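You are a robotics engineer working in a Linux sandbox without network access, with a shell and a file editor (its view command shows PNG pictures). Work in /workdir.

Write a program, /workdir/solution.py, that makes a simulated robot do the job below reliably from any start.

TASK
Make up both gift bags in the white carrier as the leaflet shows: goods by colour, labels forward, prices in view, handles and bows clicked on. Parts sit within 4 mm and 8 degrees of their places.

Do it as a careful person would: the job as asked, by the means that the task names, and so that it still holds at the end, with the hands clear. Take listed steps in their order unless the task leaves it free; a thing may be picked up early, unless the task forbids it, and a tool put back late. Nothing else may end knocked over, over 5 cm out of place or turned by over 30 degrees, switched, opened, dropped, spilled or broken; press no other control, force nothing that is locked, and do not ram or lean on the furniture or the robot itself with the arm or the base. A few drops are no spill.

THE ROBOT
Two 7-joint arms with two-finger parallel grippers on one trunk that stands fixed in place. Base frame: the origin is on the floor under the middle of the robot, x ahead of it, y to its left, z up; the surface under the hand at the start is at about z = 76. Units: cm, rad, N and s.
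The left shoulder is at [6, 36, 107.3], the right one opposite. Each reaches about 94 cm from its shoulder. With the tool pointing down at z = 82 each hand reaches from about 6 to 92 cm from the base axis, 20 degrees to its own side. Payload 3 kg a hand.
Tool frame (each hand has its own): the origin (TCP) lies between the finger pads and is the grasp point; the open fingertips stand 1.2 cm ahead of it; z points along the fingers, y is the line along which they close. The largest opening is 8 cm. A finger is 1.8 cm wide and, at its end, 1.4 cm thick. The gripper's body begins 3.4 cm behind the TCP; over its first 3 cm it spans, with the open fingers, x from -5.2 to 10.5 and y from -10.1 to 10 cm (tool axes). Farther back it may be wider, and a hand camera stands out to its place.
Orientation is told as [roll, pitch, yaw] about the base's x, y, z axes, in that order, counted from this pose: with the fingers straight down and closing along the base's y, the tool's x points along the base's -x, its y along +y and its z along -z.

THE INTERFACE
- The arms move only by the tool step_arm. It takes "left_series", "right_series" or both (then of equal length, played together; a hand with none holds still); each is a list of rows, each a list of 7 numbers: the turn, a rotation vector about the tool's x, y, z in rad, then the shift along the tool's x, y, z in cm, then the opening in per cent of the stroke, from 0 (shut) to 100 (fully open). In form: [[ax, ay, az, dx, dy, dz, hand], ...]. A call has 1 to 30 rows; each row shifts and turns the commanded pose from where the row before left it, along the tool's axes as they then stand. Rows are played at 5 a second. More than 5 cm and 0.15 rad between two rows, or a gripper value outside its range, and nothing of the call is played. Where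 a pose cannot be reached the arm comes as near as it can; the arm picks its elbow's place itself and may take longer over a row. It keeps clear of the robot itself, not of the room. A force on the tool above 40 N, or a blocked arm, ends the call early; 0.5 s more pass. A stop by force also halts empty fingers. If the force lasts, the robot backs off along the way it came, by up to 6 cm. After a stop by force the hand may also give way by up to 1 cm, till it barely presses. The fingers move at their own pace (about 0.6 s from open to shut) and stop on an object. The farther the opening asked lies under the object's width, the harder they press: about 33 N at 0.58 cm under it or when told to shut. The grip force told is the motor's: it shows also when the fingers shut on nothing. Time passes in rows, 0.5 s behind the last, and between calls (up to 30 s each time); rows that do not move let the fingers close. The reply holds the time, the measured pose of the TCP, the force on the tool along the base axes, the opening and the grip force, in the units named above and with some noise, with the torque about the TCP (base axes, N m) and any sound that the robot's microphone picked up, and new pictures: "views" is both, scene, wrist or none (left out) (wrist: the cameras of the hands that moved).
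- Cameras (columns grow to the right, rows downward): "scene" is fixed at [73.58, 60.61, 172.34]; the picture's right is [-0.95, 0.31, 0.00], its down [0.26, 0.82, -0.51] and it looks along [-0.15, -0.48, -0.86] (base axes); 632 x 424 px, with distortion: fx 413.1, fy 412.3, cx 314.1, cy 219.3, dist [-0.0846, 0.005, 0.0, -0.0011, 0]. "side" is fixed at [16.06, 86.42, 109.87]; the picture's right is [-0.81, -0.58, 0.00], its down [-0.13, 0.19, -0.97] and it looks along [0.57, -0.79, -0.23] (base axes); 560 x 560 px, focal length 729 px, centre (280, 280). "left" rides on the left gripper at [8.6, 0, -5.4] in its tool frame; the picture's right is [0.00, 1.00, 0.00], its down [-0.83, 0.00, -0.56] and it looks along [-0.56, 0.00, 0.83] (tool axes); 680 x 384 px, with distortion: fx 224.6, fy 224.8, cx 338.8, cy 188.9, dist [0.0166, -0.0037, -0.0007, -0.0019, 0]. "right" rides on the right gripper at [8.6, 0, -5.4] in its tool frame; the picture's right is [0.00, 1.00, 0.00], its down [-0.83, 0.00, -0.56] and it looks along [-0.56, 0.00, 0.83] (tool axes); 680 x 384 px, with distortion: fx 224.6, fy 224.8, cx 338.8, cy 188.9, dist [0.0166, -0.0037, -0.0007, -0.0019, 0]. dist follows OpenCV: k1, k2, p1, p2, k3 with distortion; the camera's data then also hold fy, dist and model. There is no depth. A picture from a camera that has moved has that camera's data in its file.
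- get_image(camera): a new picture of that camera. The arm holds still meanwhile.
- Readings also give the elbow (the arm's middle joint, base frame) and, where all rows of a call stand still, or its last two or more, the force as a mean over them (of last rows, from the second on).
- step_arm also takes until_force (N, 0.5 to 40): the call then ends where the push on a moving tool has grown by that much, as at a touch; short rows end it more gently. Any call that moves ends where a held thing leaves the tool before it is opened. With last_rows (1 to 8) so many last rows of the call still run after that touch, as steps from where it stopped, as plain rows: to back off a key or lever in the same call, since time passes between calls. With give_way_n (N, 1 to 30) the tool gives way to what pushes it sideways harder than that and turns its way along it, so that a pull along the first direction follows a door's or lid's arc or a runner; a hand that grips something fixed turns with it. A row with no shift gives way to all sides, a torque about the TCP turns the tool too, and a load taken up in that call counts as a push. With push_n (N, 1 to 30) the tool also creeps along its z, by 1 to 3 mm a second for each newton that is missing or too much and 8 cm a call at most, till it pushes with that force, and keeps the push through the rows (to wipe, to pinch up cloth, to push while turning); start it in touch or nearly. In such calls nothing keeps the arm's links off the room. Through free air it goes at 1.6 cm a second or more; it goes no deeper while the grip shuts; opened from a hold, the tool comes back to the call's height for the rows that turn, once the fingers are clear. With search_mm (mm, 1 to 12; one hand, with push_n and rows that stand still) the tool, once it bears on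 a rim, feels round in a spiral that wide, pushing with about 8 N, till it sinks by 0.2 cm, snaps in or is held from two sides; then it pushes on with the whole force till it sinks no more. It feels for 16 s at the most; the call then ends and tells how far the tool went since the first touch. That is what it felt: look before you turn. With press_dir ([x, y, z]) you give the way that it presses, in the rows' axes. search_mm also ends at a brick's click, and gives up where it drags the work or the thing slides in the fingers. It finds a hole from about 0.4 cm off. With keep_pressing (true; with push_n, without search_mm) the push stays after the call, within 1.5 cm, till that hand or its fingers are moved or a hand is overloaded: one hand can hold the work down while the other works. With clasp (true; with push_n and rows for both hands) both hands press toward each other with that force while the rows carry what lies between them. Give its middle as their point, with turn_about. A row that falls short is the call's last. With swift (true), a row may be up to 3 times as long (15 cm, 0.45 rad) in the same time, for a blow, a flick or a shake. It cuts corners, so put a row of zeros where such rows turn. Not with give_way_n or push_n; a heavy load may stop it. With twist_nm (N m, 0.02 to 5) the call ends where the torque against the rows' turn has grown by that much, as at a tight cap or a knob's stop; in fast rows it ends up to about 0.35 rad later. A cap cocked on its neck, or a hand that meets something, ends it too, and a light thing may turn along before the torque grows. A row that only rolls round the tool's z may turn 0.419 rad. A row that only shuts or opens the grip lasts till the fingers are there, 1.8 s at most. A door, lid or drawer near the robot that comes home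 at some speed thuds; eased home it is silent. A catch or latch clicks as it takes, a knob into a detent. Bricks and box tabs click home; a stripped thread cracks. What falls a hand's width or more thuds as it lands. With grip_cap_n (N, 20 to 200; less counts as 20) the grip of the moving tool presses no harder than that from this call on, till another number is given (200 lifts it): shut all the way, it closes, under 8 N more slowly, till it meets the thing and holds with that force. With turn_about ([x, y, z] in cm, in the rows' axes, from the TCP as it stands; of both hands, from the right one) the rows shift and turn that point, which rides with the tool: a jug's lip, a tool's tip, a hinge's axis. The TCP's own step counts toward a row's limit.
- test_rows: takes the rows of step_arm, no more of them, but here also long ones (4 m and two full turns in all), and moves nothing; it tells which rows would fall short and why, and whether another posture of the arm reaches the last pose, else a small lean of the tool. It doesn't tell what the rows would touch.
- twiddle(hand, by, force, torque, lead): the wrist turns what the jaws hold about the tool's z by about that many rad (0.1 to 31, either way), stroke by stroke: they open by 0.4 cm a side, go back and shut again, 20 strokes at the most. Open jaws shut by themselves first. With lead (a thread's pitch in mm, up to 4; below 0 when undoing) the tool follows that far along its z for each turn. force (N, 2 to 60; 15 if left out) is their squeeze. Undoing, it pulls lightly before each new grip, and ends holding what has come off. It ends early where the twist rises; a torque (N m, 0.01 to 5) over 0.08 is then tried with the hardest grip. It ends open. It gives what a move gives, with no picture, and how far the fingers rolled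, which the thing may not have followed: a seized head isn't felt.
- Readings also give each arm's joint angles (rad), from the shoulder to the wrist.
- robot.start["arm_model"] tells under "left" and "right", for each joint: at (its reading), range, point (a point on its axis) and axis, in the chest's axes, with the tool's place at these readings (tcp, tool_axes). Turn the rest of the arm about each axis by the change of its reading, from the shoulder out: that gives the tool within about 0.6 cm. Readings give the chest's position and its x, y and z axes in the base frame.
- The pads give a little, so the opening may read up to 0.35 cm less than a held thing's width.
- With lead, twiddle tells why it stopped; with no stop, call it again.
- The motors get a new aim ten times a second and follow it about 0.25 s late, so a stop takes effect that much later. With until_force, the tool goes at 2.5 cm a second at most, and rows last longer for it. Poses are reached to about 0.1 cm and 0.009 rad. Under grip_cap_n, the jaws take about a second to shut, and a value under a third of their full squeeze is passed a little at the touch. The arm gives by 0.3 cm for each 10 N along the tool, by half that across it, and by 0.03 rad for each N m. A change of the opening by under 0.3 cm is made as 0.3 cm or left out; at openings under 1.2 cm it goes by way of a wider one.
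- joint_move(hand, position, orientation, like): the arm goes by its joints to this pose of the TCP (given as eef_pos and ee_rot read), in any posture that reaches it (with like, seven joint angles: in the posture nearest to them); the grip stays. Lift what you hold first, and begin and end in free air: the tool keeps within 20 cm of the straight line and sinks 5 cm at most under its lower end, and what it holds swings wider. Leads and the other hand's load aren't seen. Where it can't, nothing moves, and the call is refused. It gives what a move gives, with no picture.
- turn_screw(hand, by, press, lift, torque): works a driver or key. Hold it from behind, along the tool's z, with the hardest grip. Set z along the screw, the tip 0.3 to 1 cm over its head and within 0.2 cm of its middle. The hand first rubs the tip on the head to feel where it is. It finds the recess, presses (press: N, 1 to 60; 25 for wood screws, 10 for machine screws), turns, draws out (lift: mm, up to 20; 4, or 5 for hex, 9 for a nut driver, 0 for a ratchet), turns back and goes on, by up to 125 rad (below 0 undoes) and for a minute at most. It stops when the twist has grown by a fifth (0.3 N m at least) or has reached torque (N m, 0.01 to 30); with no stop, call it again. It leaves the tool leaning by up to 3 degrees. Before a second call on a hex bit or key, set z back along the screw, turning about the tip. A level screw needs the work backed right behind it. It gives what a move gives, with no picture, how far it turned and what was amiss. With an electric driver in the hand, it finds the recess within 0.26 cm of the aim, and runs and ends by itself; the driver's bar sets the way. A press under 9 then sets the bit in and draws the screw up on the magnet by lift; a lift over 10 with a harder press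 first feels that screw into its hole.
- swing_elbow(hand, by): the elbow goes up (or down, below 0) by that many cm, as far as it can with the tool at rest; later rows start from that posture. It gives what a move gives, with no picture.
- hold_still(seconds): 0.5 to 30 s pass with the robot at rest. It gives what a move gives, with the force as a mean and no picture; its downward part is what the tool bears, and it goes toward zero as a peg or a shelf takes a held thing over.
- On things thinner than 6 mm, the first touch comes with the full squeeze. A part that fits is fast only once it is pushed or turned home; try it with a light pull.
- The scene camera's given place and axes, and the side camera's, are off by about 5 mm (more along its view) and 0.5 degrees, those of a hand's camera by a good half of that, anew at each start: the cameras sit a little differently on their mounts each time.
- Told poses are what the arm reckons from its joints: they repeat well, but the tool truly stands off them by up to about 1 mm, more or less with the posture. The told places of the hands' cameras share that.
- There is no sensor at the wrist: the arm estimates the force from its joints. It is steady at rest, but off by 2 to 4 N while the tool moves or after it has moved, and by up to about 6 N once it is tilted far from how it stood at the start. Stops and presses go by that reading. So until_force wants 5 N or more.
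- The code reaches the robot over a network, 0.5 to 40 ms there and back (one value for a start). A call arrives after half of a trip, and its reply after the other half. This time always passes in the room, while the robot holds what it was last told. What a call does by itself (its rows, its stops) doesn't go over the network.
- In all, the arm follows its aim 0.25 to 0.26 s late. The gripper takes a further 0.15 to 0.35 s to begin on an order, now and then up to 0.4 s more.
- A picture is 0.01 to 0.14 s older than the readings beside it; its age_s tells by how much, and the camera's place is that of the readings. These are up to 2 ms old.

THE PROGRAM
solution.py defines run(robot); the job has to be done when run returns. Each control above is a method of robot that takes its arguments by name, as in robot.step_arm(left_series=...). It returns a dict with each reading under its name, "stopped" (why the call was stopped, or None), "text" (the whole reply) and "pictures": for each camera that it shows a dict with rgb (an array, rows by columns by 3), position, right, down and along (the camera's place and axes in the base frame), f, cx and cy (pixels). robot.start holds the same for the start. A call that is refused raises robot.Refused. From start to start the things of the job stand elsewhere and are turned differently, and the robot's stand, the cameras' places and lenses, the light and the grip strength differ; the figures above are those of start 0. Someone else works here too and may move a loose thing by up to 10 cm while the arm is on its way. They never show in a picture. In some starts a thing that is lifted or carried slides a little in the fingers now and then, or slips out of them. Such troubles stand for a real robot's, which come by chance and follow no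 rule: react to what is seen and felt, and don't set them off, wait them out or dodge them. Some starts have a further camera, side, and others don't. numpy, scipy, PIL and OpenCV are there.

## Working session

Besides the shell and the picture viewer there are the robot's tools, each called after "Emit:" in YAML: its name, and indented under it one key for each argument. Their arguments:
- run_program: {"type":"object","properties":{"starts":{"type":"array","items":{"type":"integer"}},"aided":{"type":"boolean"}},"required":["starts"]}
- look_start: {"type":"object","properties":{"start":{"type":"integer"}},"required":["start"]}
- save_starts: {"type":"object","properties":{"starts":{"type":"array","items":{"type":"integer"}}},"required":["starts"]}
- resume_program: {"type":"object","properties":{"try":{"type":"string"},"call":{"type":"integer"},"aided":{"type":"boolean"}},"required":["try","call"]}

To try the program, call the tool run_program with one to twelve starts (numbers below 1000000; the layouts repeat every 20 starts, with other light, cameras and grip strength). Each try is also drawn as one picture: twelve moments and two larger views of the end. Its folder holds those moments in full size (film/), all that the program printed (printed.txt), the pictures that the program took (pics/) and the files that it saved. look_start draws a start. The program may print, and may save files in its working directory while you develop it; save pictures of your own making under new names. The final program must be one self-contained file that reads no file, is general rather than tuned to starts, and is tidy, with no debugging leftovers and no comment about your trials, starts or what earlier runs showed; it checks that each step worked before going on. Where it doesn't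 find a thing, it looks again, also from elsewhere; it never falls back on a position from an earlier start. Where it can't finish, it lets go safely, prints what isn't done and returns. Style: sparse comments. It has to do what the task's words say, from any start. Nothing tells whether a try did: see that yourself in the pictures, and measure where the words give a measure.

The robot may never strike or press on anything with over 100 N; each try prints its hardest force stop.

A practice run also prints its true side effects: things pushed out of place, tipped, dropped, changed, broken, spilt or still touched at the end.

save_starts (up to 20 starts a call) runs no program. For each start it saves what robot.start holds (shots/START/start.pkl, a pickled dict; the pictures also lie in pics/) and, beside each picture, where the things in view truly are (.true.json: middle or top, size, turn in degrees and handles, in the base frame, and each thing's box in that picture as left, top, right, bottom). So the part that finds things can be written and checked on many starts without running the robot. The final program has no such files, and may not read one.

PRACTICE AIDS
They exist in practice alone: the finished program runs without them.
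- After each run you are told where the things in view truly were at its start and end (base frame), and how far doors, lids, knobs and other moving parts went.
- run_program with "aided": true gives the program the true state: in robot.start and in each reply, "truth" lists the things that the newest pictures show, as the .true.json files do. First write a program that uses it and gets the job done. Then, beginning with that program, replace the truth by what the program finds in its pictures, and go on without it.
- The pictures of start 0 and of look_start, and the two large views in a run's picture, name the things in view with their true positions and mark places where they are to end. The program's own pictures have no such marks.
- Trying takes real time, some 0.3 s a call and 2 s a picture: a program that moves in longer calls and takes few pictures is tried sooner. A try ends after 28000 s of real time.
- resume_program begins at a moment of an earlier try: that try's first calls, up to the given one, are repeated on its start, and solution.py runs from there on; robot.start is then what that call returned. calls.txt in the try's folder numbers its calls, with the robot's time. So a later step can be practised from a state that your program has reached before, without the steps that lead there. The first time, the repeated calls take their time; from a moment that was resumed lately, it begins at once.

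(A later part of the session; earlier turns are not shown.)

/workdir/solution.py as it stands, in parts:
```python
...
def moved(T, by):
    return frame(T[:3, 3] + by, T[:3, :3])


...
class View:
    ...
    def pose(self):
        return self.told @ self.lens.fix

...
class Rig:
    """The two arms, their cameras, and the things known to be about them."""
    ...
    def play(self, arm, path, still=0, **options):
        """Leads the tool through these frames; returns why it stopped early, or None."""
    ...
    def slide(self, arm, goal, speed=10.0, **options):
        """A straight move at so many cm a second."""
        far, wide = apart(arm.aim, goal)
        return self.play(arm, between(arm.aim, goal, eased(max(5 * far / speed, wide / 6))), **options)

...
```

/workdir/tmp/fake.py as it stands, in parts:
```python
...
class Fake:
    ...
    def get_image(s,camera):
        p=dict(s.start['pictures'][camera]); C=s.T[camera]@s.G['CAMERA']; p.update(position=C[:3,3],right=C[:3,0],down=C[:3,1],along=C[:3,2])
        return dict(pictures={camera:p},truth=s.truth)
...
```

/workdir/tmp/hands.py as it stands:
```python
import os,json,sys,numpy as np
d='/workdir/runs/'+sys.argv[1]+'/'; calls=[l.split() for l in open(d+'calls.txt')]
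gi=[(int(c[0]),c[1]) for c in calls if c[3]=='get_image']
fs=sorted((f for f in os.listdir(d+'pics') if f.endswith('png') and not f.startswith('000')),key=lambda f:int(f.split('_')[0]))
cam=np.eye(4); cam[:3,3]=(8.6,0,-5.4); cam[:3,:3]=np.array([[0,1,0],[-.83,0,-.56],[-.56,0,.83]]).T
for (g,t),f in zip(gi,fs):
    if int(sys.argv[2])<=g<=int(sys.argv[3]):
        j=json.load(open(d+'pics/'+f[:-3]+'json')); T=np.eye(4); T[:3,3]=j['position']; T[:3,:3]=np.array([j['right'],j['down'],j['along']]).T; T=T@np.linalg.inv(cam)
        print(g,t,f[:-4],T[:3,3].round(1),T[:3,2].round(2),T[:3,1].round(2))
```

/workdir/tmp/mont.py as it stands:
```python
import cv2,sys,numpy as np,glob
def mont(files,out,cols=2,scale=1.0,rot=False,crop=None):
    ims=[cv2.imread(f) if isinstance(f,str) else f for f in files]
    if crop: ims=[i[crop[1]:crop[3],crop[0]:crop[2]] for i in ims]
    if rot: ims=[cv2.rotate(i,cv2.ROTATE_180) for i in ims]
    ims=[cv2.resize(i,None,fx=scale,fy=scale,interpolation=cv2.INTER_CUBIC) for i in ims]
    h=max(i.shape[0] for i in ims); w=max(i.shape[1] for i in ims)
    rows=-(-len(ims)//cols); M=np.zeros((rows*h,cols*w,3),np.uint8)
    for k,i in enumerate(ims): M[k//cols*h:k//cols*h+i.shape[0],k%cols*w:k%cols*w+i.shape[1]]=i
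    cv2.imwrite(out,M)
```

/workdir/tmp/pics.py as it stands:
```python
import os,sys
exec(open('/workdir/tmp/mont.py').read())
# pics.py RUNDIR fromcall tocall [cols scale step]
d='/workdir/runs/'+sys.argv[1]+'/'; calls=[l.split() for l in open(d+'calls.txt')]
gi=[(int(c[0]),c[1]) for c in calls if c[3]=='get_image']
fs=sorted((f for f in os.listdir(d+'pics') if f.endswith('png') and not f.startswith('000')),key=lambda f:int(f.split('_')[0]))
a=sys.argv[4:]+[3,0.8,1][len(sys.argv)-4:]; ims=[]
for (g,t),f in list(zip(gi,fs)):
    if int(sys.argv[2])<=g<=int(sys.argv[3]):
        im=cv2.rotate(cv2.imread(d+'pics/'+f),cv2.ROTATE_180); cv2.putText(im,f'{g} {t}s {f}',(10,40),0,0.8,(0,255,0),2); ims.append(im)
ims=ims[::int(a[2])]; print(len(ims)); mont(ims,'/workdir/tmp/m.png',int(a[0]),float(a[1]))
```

```bash
cd /workdir && python tmp/hands.py 041_start222 330 400; python tmp/pics.py 041_start222 366 392 2 0.8; sed -n 376,400p runs/041_start222/calls.txt; ls runs/041_start222/film; grep -n "board\|HANDLE_SLOTS" src/*.py | grep -v "^src/[ex]" 
```

```text
333 685.9 376_right [ 66.7  -2.7 100.4] [-0.42  0.4  -0.81] [-0.9  -0.32  0.31]
335 690.8 378_left [ 70.1  13.6 102.3] [-0.38 -0.63 -0.67] [ 0.86 -0.51 -0.01]
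338 701.2 381_left [54.5 -2.6 90.9] [0.86 0.49 0.14] [ 0.5  -0.87 -0.01]
341 711.1 385_left [ 65.2   7.1 105.6] [ 0.01 -0.72 -0.69] [ 0.9   0.31 -0.32]
342 711.1 386_right [ 66.8  -2.7 100.4] [-0.42  0.4  -0.81] [-0.9  -0.32  0.31]
351 727.9 395_left [ 79.2  12.4 108.6] [-0.01 -0.71 -0.7 ] [ 1.   -0.01 -0.01]
353 732.6 397_right [ 68.1   6.3 100. ] [ 0.64  0.37 -0.67] [-0.5   0.87  0.  ]
355 737.0 399_right [ 79.4   1.5 103. ] [ 0.    0.56 -0.83] [-1. -0. -0.]
366 754.0 411_left [ 79.2  17.  103.7] [ 0.   -0.71 -0.7 ] [ 1. -0.  0.]
367 754.0 412_right [ 79.3   1.6 103. ] [ 0.    0.56 -0.83] [-1. -0. -0.]
370 764.3 415_right [ 86.  -35.6  90.8] [ 0.7   0.   -0.71] [-0. -1. -0.]
384 802.3 430_left [ 52.1 -13.4  85.4] [ 0.66  0.67 -0.34] [ 0.71 -0.7   0.01]
387 814.1 433_left [65.2 18.6 98.5] [ 0.01 -0.34 -0.94] [1.   0.   0.01]
389 817.7 435_left [49.2  9.2 98.4] [ 0.3  -0.17 -0.94] [0.5  0.87 0.  ]
392 825.3 438_left [7.420e+01 1.000e-01 1.167e+02] [ 0.25 -0.   -0.97] [ 0.01 -1.    0.01]
395 833.3 442_left [ 52.1 -13.4  85.4] [ 0.67  0.67 -0.34] [ 0.71 -0.71  0.01]
399 846.1 446_left [ 51.9  46.2 102.5] [ 0.26 -0.17 -0.95] [0.57 0.82 0.01]
7
376 778.4 s step_arm
377 779.5 s step_arm
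378 780.9 s step_arm
379 782.8 s step_arm
380 789.4 s step_arm
381 790.5 s step_arm
382 797.8 s step_arm
383 802.3 s step_arm
384 802.3 s get_image
385 809.9 s step_arm
386 814.0 s step_arm
387 814.1 s get_image
388 817.7 s step_arm
389 817.7 s get_image
390 824.4 s step_arm
391 825.3 s step_arm
392 825.3 s get_image
393 832.2 s step_arm
394 833.3 s step_arm
395 833.3 s get_image
396 840.4 s step_arm
397 843.7 s step_arm
398 846.1 s step_arm
399 846.1 s get_image
400 848.5 s step_arm
00_0s.png
01_39s.png
02_110s.png
03_141s.png
04_201s.png
05_294s.png
06_414s.png
07_574s.png
08_789s.png
09_926s.png
10_1086s.png
11_1252s.png
src/c_parts.py:111:def board_shape():
src/c_parts.py:118:SHAPES = {"tray": tray_shape(), "board": board_shape(), "leaflet": leaflet_shape(), "carrier": carrier_shape(),
src/c_parts.py:122:FLAG_SLOTS, HANDLE_SLOTS = [shift(9.5, y, 0) for y in (5.2, 10.7)], [shift(0, y, 0) for y in (7, 12.5)]
src/f_find.py:244:    """The board that things stand in, from where they are and where its slots lie."""
src/h_plan.py:324:    """The height of the bare cloth or board at points of the table top; nan where there is neither."""
src/h_plan.py:331:        if stand.kind in ("tray", "board"):
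src/i_look.py:120:    for kind, held, slots in (("tray", "flag", FLAG_SLOTS), ("board", "handle", HANDLE_SLOTS)):
src/j_track.py:111:    stands, moves, found = [t for t in rig.known() if t.kind in ("tray", "board")], [np.eye(4)], True
```

View /workdir/tmp/m.png

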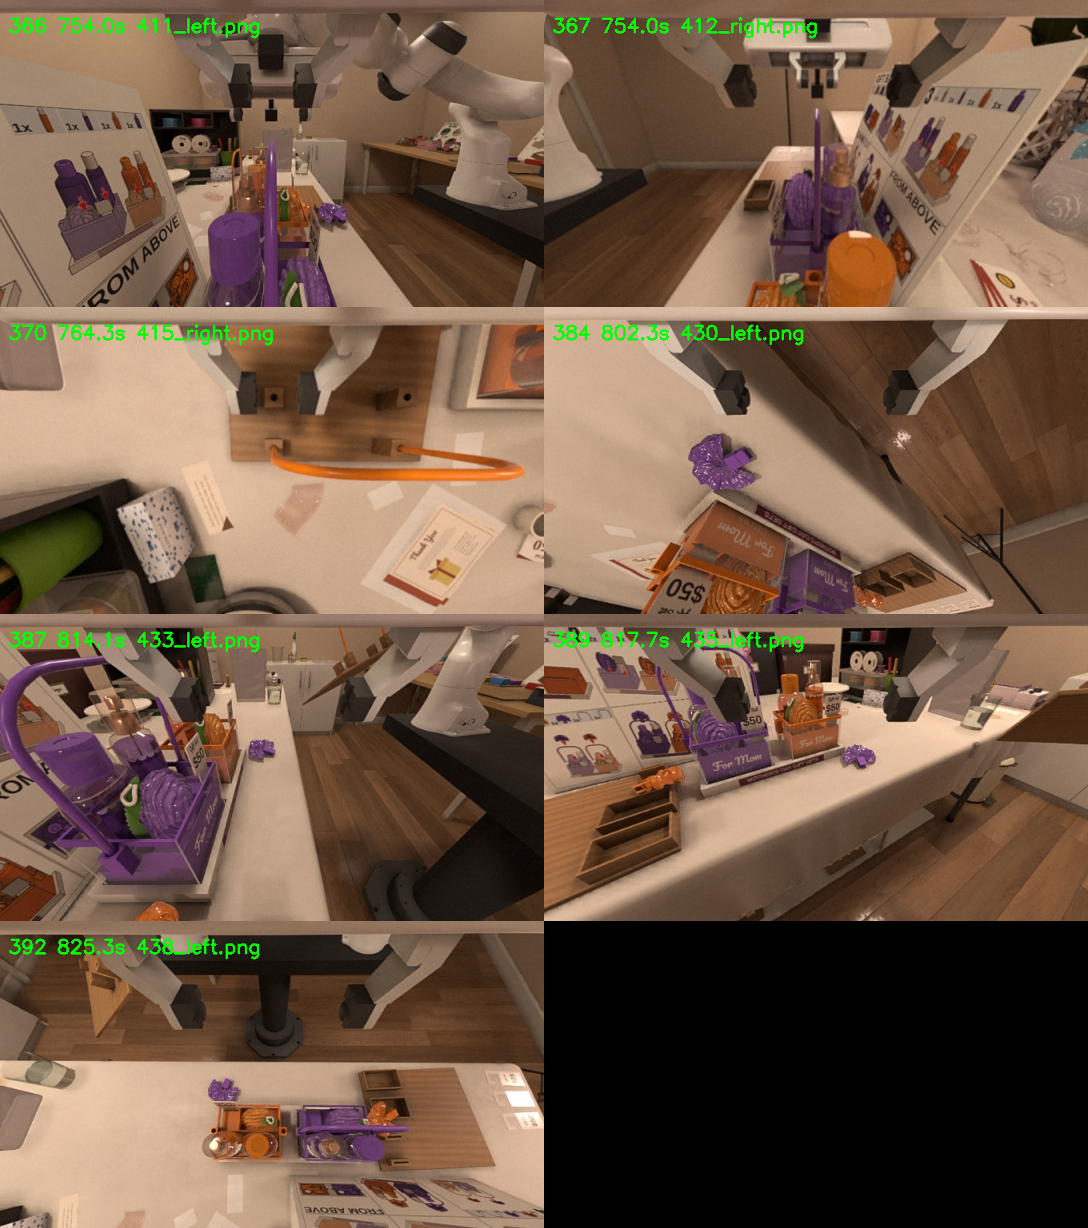

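```bash
cd /workdir && cat src/x_adopt.py; sed -n 100,123p src/c_parts.py; sed -n 240,260p src/f_find.py; cat > tmp/probe.py <<'E'


import pickle
np.set_printoptions(precision=2, suppress=True, linewidth=200)
def run(robot):
    rig = Rig(robot); arm = rig.right; arm.opening = 0
    def show(tag):
        r = rig.reply; print(tag, arm.pose[:3, 3], 'F', arm.force, 'M', np.array(r['right_moment']), 'w', arm.width, r['stopped'])
    show('start')
    rig.play(arm, [], 3); show('still'); robot.get_image(camera='right')
    rig.slide(arm, moved(arm.aim, (0, 0, 5.5)), 5); show('lift')
    rig.play(arm, [], 3); show('still')
    for c in ('right', 'scene'):
        r = robot.get_image(camera=c)
        print([(t['name'], t['centre'], t['tilt']) for t in r.get('truth', []) if 'board' in t['name'] or 'orange tote handle' in t['name']])
E
cat src/[a-m]_*.py tmp/probe.py > solution.py
```

```text
# start in the middle of the job: totes, flags and poufs count as placed
_work, _find2, STOCK = work, find, [True]
def find(thing, views, others, *a, **k):
    if STOCK[0] and thing.kind in ('carrier', 'tote', 'flag', 'pouf'):
        C = upright(*CARRIER)
        tote = C @ POCKETS[COLOURS.index(thing.colour) if thing.colour else sum(t.kind == 'flag' for t in others)]
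        thing.put(C if thing.kind == 'carrier' else tote if thing.kind == 'tote' else tote @ SEAT[thing.kind])
        return True
    return _find2(thing, views, others, *a, **k)
def work(rig, todo):
    STOCK[0] = False
    rig.things.remove([t for t in rig.things if t.kind == 'tray'][0])
    for task in todo:
        for p in task.parts:
            if p.pose is not None and task.host.pose is not None and within(p, task.host.pose @ task.seat, 2, 181):
                p.lodge(task.host, task.seat); p.placed = p.faced = True; note('adopted', p.name)
    for t in rig.things:
        if t.name in ADRIFT: t.adrift = True
    _work(rig, [t for t in todo if t.stage < 3 or t.parts[0].name in ONLY])
CARRIER, ADRIFT, ONLY = (77.45, 4.4, 76, -90), ('purple gel',), ('purple gel',)

def tray_shape():
    solids = [box((-13.3, 13.3), (-12.5, 12.5), (0, 0.8), PLAIN)]
    for y in (-9.4, -1.8):
        solids += [box((4.3, 13.3), (y + s * 2.4, y + s * 2.7), (0.8, 3), PLAIN) for s in (-1, 1)]
        solids += [box(xs, (y - 2.7, y + 2.7), (0.8, 3), PLAIN) for xs in ((4.3, 4.6), (13, 13.3))]
    for y in (5.2, 10.7):
        solids.append(box((7.3, 11.7), (y - 0.65, y + 0.65), (0.8, 2.3), PLAIN))
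    return Shape(solids, step=0.7)


def board_shape():
    solids = [box((-13, 13), (-14.75, 14.75), (0, 0.8), PLAIN)]
    solids += [box((x - 1, x + 1), (y - 1, y + 1), (0.8, 4.8), PLAIN) for x in (-7.1, 7.1) for y in (7, 12.5)]
    solids += [box((-9.7, -6.7), (y - 0.3, y + 0.3), (0.8, 2.7), PLAIN) for y in (-10.35, -2.85)]
    return Shape(solids, step=0.5)


SHAPES = {"tray": tray_shape(), "board": board_shape(), "leaflet": leaflet_shape(), "carrier": carrier_shape(),
          "tote": tote_shape(), "flag": flag_shape(), "pouf": pouf_shape(), "gel": gel_shape(), "mist": mist_shape(),
          "handle": handle_shape(), "bow": bow_shape()}
RIBBON = Shape([Solid(np.vstack([solid.corners for solid in SHAPES["bow"].solids[3:]]), BULK)])
FLAG_SLOTS, HANDLE_SLOTS = [shift(9.5, y, 0) for y in (5.2, 10.7)], [shift(0, y, 0) for y in (7, 12.5)]

    return True


def find_stand(kind, held, slots, views, others):
    """The board that things stand in, from where they are and where its slots lie."""
    stand = Thing(kind)
    poses = [upright(*t.pose[:2, 3], TABLE, heading(t.pose[:3, 0])) @ inv(slot) for t in held for slot in slots]
    best = max((refined(stand, T, views, others, (1, 1, 0.1, 0.3, 0.3, 4), 12) for T in poses), key=lambda b: b.score, default=None)
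    stand.pose = best.pose if best and best.score > 0.5 else None
    return stand


def colours_shown(leaflet, views):
    """The colours of the left and the right bag in the leaflet's first panel."""
    patch = [[(u + du, 0, 20 + dv) for du in (-1, 0, 1) for dv in (-1, 0, 1)] for u in (-16.5, -10.7)]
    points = apply(leaflet.pose @ turn(EX, -14), patch).reshape(-1, 3)
    lead = 0
    for view in views:
        rgb = sample(view.rgb, view.project(points)[None])[0]
        lead += ((tint(rgb, COLOURS[0]) - tint(rgb, COLOURS[1])) * view.shows(points)) @ np.repeat((1, -1), 9)
    return COLOURS if lead >= 0 else COLOURS[::-1]
```

Emit:
resume_program:
  try: "041_start222"
  call: 374
  aided: true

```text
start 222: the program ran to its end; ended at 775 s after 6 calls; force stops 0; side effects: citrus handle is still touched; picture: runs/042_start222/film.png
truly, at the start (base frame, cm): white bag carrier middle [79.0, 4.0, 77.2], turned -90.0 degrees; purple gift tote middle [80.7, 44.6, 81.5], turned -87.0 degrees; violet shower gel middle [68.2, -35.2, 85.3], turned -2.0 degrees; violet body mist middle [75.0, -29.4, 86.5], turned -90.0 degrees; purple rose pouf middle [65.3, 20.6, 80.6], turned -160.0 degrees; price flag middle [79.9, 28.9, 81.5], turned -87.0 degrees; orange gift tote middle [66.9, 43.8, 81.5], turned -87.0 degrees; citrus shower gel middle [75.0, -37.9, 85.3], turned -90.0 degrees; citrus body mist middle [80.5, -22.1, 86.5], turned -8.0 degrees; orange rose pouf middle [72.9, 29.2, 81.4], turned -87.0 degrees; price flag middle [85.4, 29.2, 81.5], turned -87.0 degrees; purple tote handle middle [84.8, -28.5, 85.0], turned -90.0 degrees; purple clip bow middle [63.4, -16.6, 78.1], turned 36.0 degrees; orange tote handle middle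 [90.3, -28.5, 85.0], turned -90.0 degrees; orange clip bow middle [72.5, -17.7, 78.8], turned -128.0 degrees; water glass middle [65.0, -58.3, 81.3], turned -90.0 degrees
truly, at the end (base frame, cm): white bag carrier middle [79.0, 4.0, 77.2], turned -90.0 degrees; purple gift tote middle [79.1, 12.7, 81.7], turned -90.0 degrees; violet shower gel middle [81.8, 15.3, 85.9], turned -91.0 degrees; violet body mist middle [81.7, 9.1, 87.1], turned -89.0 degrees; purple rose pouf middle [76.6, 14.6, 86.1], turned -91.0 degrees; price flag middle [74.7, -9.1, 86.2], turned -90.0 degrees; orange gift tote middle [78.9, -4.7, 81.7], turned -90.0 degrees; citrus shower gel middle [81.5, -2.0, 85.9], turned -89.0 degrees; citrus body mist middle [81.4, -8.3, 87.1], turned -90.0 degrees; orange rose pouf middle [76.3, -2.8, 86.1], turned -88.0 degrees; price flag middle [74.5, 8.4, 86.2], turned -90.0 degrees; purple tote handle middle [79.1, 12.7, 91.8], turned -90.0 degrees; purple clip bow middle [63.2, -16.6, 78.1], turned 37.0 degrees; orange tote handle middle [89.8, -28.4, 88.4], turned -89.0 degrees; orange clip bow middle [72.2, -17.5, 79.1], turned -127.0 degrees; ribbon offcut middle [99.0, -31.8, 76.2]
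start [ 90.23 -35.62  86.6 ] F [ 1.1 -1.2 -0.8] M [-0.06  0.3  -0.1 ] w 0.53 None
still [ 90.24 -35.61  86.59] F [ 1.1 -1.2 -0.9] M [-0.04  0.27 -0.07] w 0.53 None
lift [ 90.27 -35.6   91.96] F [-0.2  0.8 -2.4] M [-0.35  0.14 -0.04] w 0.72 None
still [ 90.27 -35.6   91.95] F [-0.3  0.6 -2.4] M [-0.33  0.16 -0.06] w 0.72 None
[('orange tote handle', [89.8, -28.4, 88.4], 4)]
[('orange tote handle', [89.8, -28.4, 88.4], 4)]
```

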